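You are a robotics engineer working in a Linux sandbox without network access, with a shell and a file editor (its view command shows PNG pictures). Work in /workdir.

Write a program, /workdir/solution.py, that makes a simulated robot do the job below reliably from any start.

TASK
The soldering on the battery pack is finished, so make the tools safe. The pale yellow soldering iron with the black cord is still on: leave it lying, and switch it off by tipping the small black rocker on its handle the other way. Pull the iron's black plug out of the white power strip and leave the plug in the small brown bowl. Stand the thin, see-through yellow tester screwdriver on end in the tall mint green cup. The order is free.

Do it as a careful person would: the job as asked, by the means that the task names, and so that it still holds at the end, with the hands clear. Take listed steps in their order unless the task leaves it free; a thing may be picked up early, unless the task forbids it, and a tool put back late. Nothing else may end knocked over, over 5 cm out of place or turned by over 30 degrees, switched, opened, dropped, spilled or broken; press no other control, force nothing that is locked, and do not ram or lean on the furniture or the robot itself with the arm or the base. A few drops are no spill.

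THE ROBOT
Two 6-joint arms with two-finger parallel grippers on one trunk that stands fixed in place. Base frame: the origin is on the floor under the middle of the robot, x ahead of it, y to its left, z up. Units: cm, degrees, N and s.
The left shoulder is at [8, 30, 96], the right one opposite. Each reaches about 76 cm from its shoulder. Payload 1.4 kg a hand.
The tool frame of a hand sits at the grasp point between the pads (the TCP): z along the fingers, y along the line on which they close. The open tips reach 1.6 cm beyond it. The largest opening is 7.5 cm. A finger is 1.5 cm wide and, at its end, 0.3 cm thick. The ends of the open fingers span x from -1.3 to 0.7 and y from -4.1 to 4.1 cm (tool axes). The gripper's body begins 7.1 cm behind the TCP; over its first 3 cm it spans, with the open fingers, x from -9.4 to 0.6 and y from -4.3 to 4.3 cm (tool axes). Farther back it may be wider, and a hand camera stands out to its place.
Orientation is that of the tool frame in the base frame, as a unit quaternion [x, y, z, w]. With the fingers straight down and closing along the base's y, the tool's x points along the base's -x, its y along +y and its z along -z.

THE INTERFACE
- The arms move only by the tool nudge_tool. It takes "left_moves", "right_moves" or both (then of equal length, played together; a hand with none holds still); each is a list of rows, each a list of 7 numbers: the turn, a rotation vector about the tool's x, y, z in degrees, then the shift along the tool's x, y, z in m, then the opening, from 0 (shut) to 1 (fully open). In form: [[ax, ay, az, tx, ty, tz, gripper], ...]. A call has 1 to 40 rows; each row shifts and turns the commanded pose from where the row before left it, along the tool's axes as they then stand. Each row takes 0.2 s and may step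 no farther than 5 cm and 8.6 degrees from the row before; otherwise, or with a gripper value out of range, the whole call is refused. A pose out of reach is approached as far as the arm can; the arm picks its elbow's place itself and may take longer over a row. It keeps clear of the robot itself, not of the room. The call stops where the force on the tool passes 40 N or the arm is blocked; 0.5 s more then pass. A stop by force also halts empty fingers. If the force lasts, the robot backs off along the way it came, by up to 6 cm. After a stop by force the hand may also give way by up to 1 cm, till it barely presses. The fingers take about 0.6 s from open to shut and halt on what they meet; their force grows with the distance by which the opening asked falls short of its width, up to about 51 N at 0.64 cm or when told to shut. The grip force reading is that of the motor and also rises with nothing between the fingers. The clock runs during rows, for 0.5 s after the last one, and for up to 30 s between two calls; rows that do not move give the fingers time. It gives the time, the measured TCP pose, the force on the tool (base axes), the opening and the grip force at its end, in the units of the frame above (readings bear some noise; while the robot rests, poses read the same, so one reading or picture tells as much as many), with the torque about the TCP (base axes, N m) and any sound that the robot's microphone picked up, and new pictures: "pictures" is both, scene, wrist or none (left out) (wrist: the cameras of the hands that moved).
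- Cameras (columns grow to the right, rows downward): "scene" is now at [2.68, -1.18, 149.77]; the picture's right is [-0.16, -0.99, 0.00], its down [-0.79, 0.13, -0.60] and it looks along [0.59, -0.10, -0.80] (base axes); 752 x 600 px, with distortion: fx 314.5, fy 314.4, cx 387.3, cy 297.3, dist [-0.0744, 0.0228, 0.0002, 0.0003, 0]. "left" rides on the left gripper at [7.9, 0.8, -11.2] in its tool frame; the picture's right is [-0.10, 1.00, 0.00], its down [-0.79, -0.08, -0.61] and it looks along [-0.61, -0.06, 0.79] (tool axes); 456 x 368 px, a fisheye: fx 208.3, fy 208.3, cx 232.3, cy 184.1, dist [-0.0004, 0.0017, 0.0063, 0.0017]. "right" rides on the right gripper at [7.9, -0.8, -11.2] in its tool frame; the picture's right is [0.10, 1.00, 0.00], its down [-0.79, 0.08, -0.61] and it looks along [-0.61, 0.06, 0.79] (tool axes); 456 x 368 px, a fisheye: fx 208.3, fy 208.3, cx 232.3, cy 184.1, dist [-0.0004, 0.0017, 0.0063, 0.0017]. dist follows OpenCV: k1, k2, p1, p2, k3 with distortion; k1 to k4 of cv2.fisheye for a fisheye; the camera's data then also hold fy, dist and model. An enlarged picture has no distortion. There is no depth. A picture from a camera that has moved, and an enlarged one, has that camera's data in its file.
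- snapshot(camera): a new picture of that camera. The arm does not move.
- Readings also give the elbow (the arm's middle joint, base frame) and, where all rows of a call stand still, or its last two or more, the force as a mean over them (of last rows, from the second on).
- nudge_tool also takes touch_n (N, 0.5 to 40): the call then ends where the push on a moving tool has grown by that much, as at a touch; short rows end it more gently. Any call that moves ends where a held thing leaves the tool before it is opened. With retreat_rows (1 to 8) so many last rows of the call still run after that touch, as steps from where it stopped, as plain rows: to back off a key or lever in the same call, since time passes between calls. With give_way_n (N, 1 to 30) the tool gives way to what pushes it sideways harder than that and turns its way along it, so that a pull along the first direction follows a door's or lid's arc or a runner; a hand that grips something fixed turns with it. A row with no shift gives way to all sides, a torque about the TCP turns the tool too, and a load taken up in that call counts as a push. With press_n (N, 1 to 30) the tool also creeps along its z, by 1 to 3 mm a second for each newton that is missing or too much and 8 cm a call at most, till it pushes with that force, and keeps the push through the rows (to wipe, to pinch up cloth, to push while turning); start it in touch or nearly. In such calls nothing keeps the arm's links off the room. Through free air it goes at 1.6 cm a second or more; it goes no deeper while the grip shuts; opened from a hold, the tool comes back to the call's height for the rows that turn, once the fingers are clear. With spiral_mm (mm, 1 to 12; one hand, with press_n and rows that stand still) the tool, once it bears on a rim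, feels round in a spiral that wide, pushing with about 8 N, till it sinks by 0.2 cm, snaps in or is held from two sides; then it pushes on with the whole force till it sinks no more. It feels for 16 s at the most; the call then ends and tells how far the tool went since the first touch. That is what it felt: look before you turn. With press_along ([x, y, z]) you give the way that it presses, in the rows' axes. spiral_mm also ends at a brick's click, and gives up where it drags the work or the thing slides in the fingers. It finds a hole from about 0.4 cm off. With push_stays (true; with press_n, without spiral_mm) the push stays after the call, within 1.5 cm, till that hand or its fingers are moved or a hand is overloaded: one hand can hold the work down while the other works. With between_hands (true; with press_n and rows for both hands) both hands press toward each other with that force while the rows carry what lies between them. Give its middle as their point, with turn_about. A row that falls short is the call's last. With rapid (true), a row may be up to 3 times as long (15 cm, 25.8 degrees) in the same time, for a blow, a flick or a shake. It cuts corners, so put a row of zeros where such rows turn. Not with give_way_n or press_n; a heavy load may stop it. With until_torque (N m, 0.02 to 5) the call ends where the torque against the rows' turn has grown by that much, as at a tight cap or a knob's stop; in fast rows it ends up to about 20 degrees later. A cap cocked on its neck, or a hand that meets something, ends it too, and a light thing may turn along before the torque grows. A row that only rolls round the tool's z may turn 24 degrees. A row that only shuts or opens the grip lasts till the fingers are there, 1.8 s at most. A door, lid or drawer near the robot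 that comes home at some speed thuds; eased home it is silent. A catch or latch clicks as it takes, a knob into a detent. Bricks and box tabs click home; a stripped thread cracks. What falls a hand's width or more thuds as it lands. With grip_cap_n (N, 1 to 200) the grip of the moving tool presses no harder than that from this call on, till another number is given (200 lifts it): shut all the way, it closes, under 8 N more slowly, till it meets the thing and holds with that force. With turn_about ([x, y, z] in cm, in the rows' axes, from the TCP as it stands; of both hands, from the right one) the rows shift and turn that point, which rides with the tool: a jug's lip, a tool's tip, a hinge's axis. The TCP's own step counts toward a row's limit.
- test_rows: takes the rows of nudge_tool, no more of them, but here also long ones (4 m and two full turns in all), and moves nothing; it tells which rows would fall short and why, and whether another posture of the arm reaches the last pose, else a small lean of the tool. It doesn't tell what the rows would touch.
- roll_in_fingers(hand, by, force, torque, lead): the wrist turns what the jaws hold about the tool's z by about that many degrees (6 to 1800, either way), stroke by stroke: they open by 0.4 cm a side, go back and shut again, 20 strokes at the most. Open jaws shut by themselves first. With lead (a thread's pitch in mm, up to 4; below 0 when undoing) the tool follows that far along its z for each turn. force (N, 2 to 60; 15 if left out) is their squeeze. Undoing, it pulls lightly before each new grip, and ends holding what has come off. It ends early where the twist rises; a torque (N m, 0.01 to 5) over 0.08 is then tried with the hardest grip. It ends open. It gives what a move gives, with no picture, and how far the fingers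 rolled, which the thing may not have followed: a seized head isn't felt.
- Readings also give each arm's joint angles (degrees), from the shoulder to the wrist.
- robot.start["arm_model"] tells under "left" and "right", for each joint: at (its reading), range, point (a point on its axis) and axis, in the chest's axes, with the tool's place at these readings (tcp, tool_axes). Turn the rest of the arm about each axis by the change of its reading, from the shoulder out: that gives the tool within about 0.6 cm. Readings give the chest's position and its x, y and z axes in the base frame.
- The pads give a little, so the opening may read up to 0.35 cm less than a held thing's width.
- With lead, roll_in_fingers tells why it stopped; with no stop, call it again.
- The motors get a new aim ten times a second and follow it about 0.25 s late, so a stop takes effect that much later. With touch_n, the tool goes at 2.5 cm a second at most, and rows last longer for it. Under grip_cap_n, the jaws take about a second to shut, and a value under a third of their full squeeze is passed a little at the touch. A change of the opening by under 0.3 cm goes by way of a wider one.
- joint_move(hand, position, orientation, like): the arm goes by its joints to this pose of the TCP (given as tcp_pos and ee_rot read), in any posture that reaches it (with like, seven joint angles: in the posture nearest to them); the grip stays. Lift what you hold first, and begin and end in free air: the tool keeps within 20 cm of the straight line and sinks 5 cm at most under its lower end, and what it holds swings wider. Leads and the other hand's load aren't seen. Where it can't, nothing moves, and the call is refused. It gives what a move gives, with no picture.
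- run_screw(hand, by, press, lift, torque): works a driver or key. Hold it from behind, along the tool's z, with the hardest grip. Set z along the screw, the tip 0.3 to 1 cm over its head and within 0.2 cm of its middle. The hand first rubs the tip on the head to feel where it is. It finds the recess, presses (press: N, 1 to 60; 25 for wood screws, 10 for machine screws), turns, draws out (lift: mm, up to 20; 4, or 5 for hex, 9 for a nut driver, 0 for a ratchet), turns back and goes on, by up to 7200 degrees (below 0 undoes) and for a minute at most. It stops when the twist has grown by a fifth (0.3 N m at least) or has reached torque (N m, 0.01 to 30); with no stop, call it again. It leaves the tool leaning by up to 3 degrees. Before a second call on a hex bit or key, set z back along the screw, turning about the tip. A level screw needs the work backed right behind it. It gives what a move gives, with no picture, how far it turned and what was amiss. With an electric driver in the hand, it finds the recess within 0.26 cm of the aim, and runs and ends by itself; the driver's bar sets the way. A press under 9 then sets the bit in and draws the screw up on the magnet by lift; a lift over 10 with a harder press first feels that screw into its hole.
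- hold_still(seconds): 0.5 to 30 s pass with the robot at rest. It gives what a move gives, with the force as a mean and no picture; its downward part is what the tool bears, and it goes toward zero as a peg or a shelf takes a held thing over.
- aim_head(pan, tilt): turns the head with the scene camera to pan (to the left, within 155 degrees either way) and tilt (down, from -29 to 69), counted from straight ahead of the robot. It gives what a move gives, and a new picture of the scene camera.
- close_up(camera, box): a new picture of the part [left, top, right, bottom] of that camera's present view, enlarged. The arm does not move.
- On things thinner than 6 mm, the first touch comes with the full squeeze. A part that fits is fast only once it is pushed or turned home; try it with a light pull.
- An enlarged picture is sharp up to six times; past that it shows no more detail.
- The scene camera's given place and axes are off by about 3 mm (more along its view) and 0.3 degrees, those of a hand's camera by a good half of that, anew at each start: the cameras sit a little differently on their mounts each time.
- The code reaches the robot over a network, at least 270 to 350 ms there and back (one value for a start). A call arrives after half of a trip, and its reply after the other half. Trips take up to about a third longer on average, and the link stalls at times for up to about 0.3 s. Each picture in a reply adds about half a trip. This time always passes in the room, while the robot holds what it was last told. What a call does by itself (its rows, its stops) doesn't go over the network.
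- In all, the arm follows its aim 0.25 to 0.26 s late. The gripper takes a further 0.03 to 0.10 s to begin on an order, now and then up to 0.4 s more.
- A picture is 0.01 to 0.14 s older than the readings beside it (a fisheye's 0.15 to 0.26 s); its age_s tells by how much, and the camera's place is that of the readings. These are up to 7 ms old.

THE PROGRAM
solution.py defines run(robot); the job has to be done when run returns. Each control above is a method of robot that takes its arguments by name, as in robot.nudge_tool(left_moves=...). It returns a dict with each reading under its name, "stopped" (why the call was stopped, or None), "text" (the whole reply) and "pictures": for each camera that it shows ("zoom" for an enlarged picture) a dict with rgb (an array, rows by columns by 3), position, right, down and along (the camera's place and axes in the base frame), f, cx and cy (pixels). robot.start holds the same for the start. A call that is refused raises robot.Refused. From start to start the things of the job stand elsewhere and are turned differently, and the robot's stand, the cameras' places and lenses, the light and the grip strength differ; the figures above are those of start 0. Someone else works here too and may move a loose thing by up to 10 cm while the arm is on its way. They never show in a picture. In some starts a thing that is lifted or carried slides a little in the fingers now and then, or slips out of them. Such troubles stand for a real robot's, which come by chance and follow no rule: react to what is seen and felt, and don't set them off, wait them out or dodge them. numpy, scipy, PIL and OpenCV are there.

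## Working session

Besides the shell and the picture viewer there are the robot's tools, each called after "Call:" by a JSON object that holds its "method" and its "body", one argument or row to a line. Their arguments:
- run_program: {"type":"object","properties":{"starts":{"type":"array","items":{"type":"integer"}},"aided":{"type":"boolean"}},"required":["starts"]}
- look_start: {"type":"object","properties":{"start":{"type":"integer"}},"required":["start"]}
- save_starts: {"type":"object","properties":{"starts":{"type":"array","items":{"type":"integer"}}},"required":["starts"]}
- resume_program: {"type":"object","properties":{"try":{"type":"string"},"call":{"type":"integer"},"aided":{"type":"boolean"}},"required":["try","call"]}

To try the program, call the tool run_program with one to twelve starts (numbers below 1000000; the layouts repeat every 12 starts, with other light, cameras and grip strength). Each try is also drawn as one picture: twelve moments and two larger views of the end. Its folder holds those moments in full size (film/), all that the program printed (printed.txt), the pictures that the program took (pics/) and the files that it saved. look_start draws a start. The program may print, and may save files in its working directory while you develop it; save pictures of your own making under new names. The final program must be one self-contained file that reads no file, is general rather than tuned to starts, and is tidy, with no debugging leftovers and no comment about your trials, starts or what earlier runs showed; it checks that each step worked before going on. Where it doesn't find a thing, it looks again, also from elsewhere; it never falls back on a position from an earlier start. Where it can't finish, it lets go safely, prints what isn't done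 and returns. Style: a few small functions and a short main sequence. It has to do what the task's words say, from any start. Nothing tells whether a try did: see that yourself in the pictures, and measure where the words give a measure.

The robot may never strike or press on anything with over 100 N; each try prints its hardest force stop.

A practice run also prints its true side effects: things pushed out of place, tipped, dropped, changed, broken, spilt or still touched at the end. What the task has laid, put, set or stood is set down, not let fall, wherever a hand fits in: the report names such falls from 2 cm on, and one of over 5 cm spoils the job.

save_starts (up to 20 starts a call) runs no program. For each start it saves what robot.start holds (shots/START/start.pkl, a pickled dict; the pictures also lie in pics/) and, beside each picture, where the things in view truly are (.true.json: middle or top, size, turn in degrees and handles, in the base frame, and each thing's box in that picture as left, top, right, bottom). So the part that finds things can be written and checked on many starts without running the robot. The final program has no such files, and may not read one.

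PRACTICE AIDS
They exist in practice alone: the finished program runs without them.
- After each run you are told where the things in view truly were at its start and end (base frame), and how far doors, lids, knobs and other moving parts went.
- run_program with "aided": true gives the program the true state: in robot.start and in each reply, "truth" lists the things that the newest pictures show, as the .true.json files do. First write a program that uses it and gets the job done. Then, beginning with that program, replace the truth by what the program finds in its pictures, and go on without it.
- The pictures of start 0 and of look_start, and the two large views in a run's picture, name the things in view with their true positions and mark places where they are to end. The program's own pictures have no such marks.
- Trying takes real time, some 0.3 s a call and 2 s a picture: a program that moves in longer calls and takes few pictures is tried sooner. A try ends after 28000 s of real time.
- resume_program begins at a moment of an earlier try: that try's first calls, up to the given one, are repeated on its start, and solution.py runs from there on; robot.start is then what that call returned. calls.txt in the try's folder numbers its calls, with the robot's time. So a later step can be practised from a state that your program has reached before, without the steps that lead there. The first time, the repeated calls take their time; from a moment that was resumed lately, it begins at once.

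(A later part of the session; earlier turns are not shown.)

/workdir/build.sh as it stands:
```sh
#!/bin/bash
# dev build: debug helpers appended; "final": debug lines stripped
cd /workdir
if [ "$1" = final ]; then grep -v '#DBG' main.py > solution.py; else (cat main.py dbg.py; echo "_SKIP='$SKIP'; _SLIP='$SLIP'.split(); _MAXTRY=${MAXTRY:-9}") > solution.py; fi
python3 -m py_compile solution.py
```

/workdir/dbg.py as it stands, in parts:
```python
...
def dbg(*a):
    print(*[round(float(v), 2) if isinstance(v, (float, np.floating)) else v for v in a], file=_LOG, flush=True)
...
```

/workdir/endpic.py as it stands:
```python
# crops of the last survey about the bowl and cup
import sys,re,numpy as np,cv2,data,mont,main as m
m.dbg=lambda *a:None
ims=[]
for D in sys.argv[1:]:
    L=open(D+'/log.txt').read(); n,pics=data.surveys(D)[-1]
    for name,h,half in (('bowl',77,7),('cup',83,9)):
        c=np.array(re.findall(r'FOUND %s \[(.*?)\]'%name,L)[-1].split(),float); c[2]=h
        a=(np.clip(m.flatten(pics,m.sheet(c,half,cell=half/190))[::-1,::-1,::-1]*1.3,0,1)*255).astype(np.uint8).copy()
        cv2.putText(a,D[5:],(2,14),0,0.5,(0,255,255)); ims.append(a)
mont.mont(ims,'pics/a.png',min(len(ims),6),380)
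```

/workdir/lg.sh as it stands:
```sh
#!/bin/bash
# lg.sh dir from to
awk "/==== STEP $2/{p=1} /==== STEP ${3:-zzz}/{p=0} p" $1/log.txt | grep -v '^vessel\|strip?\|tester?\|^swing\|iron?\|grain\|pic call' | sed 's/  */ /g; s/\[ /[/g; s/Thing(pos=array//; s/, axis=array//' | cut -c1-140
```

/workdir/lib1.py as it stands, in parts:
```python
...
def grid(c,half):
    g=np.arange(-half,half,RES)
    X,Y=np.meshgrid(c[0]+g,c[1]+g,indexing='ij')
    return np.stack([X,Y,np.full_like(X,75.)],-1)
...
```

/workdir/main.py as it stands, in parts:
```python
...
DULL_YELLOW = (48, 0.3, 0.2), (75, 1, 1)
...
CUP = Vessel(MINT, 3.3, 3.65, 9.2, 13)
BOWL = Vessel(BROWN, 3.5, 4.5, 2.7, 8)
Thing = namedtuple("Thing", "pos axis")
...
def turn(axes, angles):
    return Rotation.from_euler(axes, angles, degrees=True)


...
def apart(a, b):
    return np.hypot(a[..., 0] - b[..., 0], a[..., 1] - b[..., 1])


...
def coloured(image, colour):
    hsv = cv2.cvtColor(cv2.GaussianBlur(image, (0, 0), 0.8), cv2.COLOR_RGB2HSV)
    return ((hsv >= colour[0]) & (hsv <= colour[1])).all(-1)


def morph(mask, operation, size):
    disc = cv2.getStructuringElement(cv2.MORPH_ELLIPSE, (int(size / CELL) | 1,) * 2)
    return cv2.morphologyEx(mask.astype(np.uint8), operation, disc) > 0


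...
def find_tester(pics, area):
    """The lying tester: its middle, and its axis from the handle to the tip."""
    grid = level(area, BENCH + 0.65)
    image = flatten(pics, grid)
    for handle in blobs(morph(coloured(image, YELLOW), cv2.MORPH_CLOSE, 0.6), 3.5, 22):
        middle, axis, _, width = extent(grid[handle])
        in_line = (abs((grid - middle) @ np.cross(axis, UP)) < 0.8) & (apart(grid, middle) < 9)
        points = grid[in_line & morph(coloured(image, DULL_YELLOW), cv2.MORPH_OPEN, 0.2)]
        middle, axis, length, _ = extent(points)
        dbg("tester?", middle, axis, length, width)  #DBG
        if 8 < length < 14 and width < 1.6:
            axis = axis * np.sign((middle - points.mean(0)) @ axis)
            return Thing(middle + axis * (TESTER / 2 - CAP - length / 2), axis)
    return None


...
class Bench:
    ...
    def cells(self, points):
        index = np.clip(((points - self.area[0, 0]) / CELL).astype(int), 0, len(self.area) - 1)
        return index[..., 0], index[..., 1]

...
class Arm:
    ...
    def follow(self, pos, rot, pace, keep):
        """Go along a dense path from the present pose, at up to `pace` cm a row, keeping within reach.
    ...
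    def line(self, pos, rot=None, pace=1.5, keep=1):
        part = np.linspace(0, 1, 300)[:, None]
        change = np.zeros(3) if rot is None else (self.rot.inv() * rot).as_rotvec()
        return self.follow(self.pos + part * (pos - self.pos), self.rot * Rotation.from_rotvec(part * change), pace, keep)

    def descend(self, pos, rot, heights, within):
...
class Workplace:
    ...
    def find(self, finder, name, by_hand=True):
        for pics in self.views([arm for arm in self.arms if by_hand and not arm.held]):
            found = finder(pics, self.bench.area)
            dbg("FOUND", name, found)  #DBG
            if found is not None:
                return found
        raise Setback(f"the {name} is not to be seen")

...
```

```bash
cd /workdir && python3 - <<'E'
s=open('main.py').read()
def rep(a,b,n=1):
    global s
    assert s.count(a)==n,(a,s.count(a))
    s=s.replace(a,b)
rep('''        return self.follow(self.pos + part * (pos - self.pos), self.rot * Rotation.from_rotvec(part * change), pace, keep)
''','''        rots = self.rot * Rotation.from_rotvec(part * change)
        return self.follow(self.pos + part * (pos - self.pos), rots, pace, keep)
''')
rep('''        points = grid[in_line & morph(coloured(image, DULL_YELLOW), cv2.MORPH_OPEN, 0.2)]
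''','''        points = grid[in_line & (handle | morph(coloured(image, DULL_YELLOW), cv2.MORPH_OPEN, 0.2))]
''')
open('main.py','w').write(s)
E
./lg.sh runs/022_start198 "unplug 0" "stow_tester 0"; python3 endpic.py runs/022_start198 runs/022_start197 runs/022_start199; cat data.py; ls t*.py; head -30 t9.py
```

```text
==== STEP unplug 0
FOUND bowl [73.37 -36.23 75. ]
FOUND plug ([74. , -45.37, 78.1 ])([0., 1., 0.]))
 mv 61.3 r 5 [16.53 -59.49 101.98] F [0.6 -1.5 0.9] w 4.96 
best right [73.44 -45.12 79.51] -24.0 58.0 [-9.34 73.77 33.65 14.38 15.23 10. ] 2.0 1.49
 mv 65.4 r 16 [36.59 -34.75 102.17] F [-1.4 0.2 -1.5] w 4.96 
 mv 70.1 r 19 [73.38 -45.15 87.98] F [-10. 1.2 0.1] w 4.96 
look right True [-1.47 -0.23 -1.15 -1. 0.7 3.66] tcp [73.69 -44.86 88.13]
best right [73.32 -45.07 79.4 ] -24.0 64.0 [-8.94 73.82 35.26 7.89 16.27 9.45] 1.76 1.52
 mv 73.0 r 4 [73.55 -45.27 84.76] F [8.1 -2.7 0.6] w 4.96 
look right False [-1.47 -0.23 -1.15 -1. 0.7 3.66] tcp [75.02 -45.04 85.91]
best right [73.32 -45.07 79.4 ] -24.0 64.0 [-8.94 73.82 35.26 7.89 16.27 9.45] 1.76 1.52
 mv 76.6 r 5 [73.32 -45.1 82.11] F [-5.1 0. 2.8] w 4.96 
 mv 78.1 r 3 [73.18 -45.06 80.11] F [-4.6 -0.5 1.5] w 4.96 
 mv 79.3 r 2 [73.37 -45.06 79.44] F [-3.9 0.5 1. ] w 4.96 
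 mv 81.4 r 5 [73.24 -45.48 79.48] F [-0.9 -0.3 3.2] w 2.6 
 mv 86.9 r 21 [72.91 -45.53 86.25] F [-0.7 -0.9 -2.1] w 2.6 heard: pop
best right [72.87 -35.08 77.99] -5.61 62.59 [-5.4 68.59 50.64 -2.35 2.95 34.1 ] 0.8 0.28
 mv 90.5 r 13 [72.58 -37.62 86.38] F [2.6 -0.4 1.3] w 2.58 
look right True [-0.42 -0.27 -0.91 -2.5 2.44 2.75] tcp [74.05 -37.39 87.53]
RECHECK [73.3 -36.4 75. ]
held Rod(foot=array([2.15, -0.03, 1.84])([0.9 , 0. , 0.44]), length=5.7) Rod(foot=array([2.15, -0.03, 1.84]), axis=array([0.9 , 0. , 0.44]),
 mv 93.3 r 3 [72.22 -36.95 83.89] F [8.3 -1.1 -2.5] w 2.58 
 mv 94.9 r 4 [72.53 -36.97 86.08] F [3.9 0.1 -2.1] w 2.58 
 mv 97.2 r 7 [73.13 -35.45 83.69] F [-1.3 -1.2 1.6] w 2.58 
 mv 99.2 r 6 [72.81 -35.19 79.05] F [-7.8 0.5 2.1] w 2.58 
 mv 100.7 r 3 [73.1 -35.2 78.43] F [-2.2 -0.5 2.8] w 2.58 
 mv 101.9 r 2 [73.14 -35.17 78.42] F [-1.1 -0.4 2.7] w 2.58 
 mv 103.2 r 2 [73.13 -35.15 78.4 ] F [-0.4 -1.2 3.6] w 2.58 
 mv 104.4 r 2 [73.13 -35.14 78.39] F [-3.8 -0.6 2.8] w 2.58 
 mv 105.7 r 2 [73.13 -35.13 78.38] F [3. -0.6 3.6] w 2.58 
 mv 108.2 r 5 [73.1 -34.82 78.34] F [-1.1 -0.7 2.7] w 3.67 
 mv 112.2 r 13 [72.98 -34.83 85.36] F [-0.7 -0.3 -2.8] w 3.67 
 mv 117.0 r 19 [37.93 -31.13 100.52] F [3. -0.2 1.6] w 3.67 
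 mv 121.2 r 17 [16.47 -59.59 100.26] F [0.8 -0.3 -0.5] w 3.67 
FOUND bowl [73.22 -36.19 75. ]
in bowl [(9.1008, 2.2944692611064847)]
import glob,json,re,numpy as np,cam
def surveys(D):
    """lists of 4 close-ups following each scene picture"""
    out=[]
    for f in sorted(glob.glob(D+'/pics/*_scene.png'))[1:]:
        n=int(f.split('/')[-1][:3])
        try: out.append((n,[cam.load(D+f'/pics/{n+i:03d}_zoom') for i in (1,2,3,4)]))
        except Exception: pass
    return out
def hands(D):
    return [(int(f.split('/')[-1][:3]),cam.load(f)) for f in sorted(glob.glob(D+'/pics/*_zoom.png')) if json.load(open(f[:-4]+'.json'))['position'][2]<140]
def balanced(D,n,pics):
    import main as m
    area=m.sheet(m.turn("z",-12).apply([58,0,75.]),50)
    g=m.white_balance(cam.load(D+f'/pics/{n:03d}_scene'),area[::10,::10].reshape(-1,3))
    return [dict(p,gain=g) for p in pics]
def truth(D,name,before=None):
    t=open(D+'/log.txt').read()
    if before and before in t: t=t[:t.index(before)]
    return [np.array(eval(x),float) for x in re.findall(r'TRUE %s (\([^)]*\))'%name,t)]
t.py
t2.py
t3.py
t4.py
t5.py
t6.py
t7.py
t8.py
t9.py
import data, main as m, numpy as np, glob, types, time, sys
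m.dbg=lambda *a:None; m.dbgimg=lambda *a:None
rng=np.random.default_rng(0); res=[]
for D in sorted(glob.glob('runs/018_*')):
    S=data.surveys(D); b=m.Bench(None); b.pics=data.balanced(D,*S[0]); b.area=m.sheet(m.turn("z",-12).apply([58,0,75.]),50); b.map()
    rob=types.SimpleNamespace(start={s+k:v for s in('left','right') for k,v in(('_tcp_pos',np.array([30,0,100.])),('_ee_rot',[0,1,0,0]))})
    arms=[m.Arm(rob,s,b) for s in('right','left')]; cup=b.vessels[m.CUP]; t0=m.find_tester(b.pics,b.area)
    n=0
    while n<5:
        p=t0.pos+rng.uniform(0,1)*(m.level(cup,75.65)-t0.pos)+np.r_[rng.normal(0,4,2),0]; ax=m.turn('z',rng.uniform(0,360)).apply([1,0,0])
        pts=p+np.linspace(-7.4,7.4,15)[:,None]*ax
        if m.apart(pts,cup).min()<4 or (b.room[b.cells(pts)]<0.3).mean()>0.4: continue
        n+=1
        W=[w for a in arms for w in m.grasps(a,m.Thing(p,ax),cup)]
        tot=max([w[0] for w in W],default=-9); g=max([w[1].rate(w[2][None],m.Rotation.concatenate([w[3]]),7,3.2)[0] for w in W],default=-9)
        res.append((tot,g)); print(D[9:],np.round(p[:2]),round(m.heading(ax)),'cupgap %.1f'%(m.apart(pts,cup).min()-3.3),'total %.2f grasp %.2f'%(tot,g),flush=True) if tot<0.5 else 0
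r=np.array(res); print(len(r),(r[:,0]<0.1).mean(),((r[:,0]<0.1)&(r[:,1]>0.5)).mean())
```

View /workdir/pics/a.png

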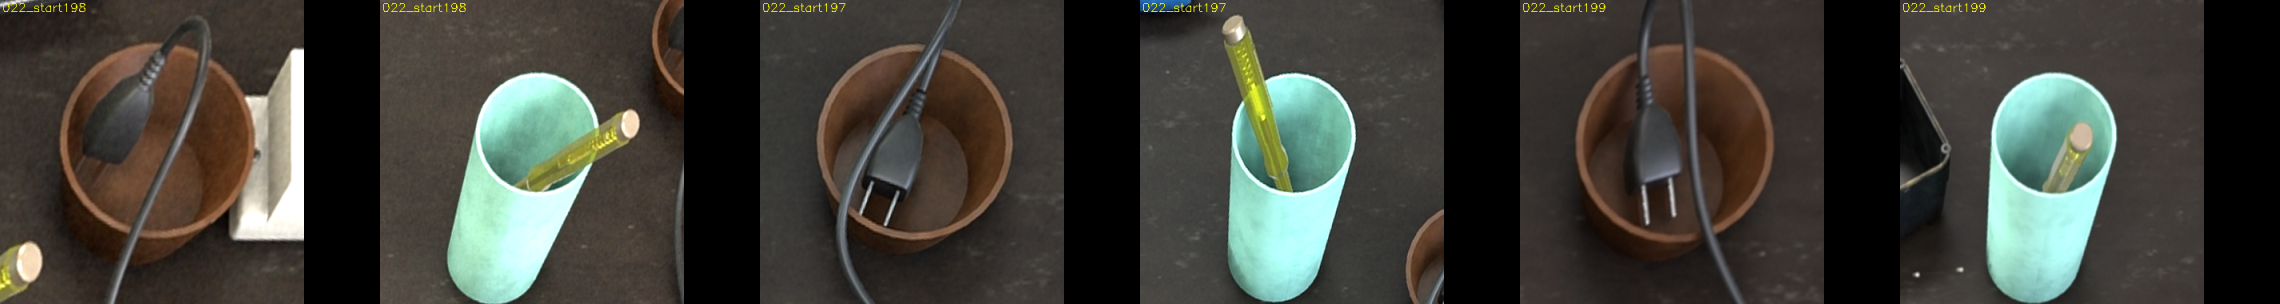

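```bash
cd /workdir && python3 - <<'E'
s=open('main.py').read()
a='''            dbg("FOUND", name, found)  #DBG
'''
assert s.count(a)==1
s=s.replace(a,a+'''            found = dbgshift(self, name, found)  #DBG
''')
open('main.py','w').write(s)
open('dbg.py','a').write('''
def dbgshift(place, name, found):
    if found is None or "mv_" + name not in _SLIP:
        return found
    _SLIP.remove("mv_" + name)
    rng = np.random.default_rng(int(1000 * abs(sum(place.bench.robot.start["right_tcp_pos"]))) + len(name))
    p = found.pos if isinstance(found, Thing) else found
    for _ in range(200):
        d = turn("z", rng.uniform(0, 360)).apply([rng.uniform(3, 10), 0, 0])
        if place.bench.room[place.bench.cells(p + d)] > 3 and apart(p + d, place.arms[0].base) < 68 and p[0] + d[0] > 30:
            break
    dbg("FAKE SHIFT", name, d)
    if isinstance(found, Thing):
        return Thing(p + d, found.axis)
    place.bench.vessels[CUP if name == "cup" else BOWL] = p + d
    return p + d
''')
E
SLIP="mv_cup mv_bowl" SKIP="switch_off" ./build.sh && tail -1 solution.py
```

```text
_SKIP='switch_off'; _SLIP='mv_cup mv_bowl'.split(); _MAXTRY=9
```

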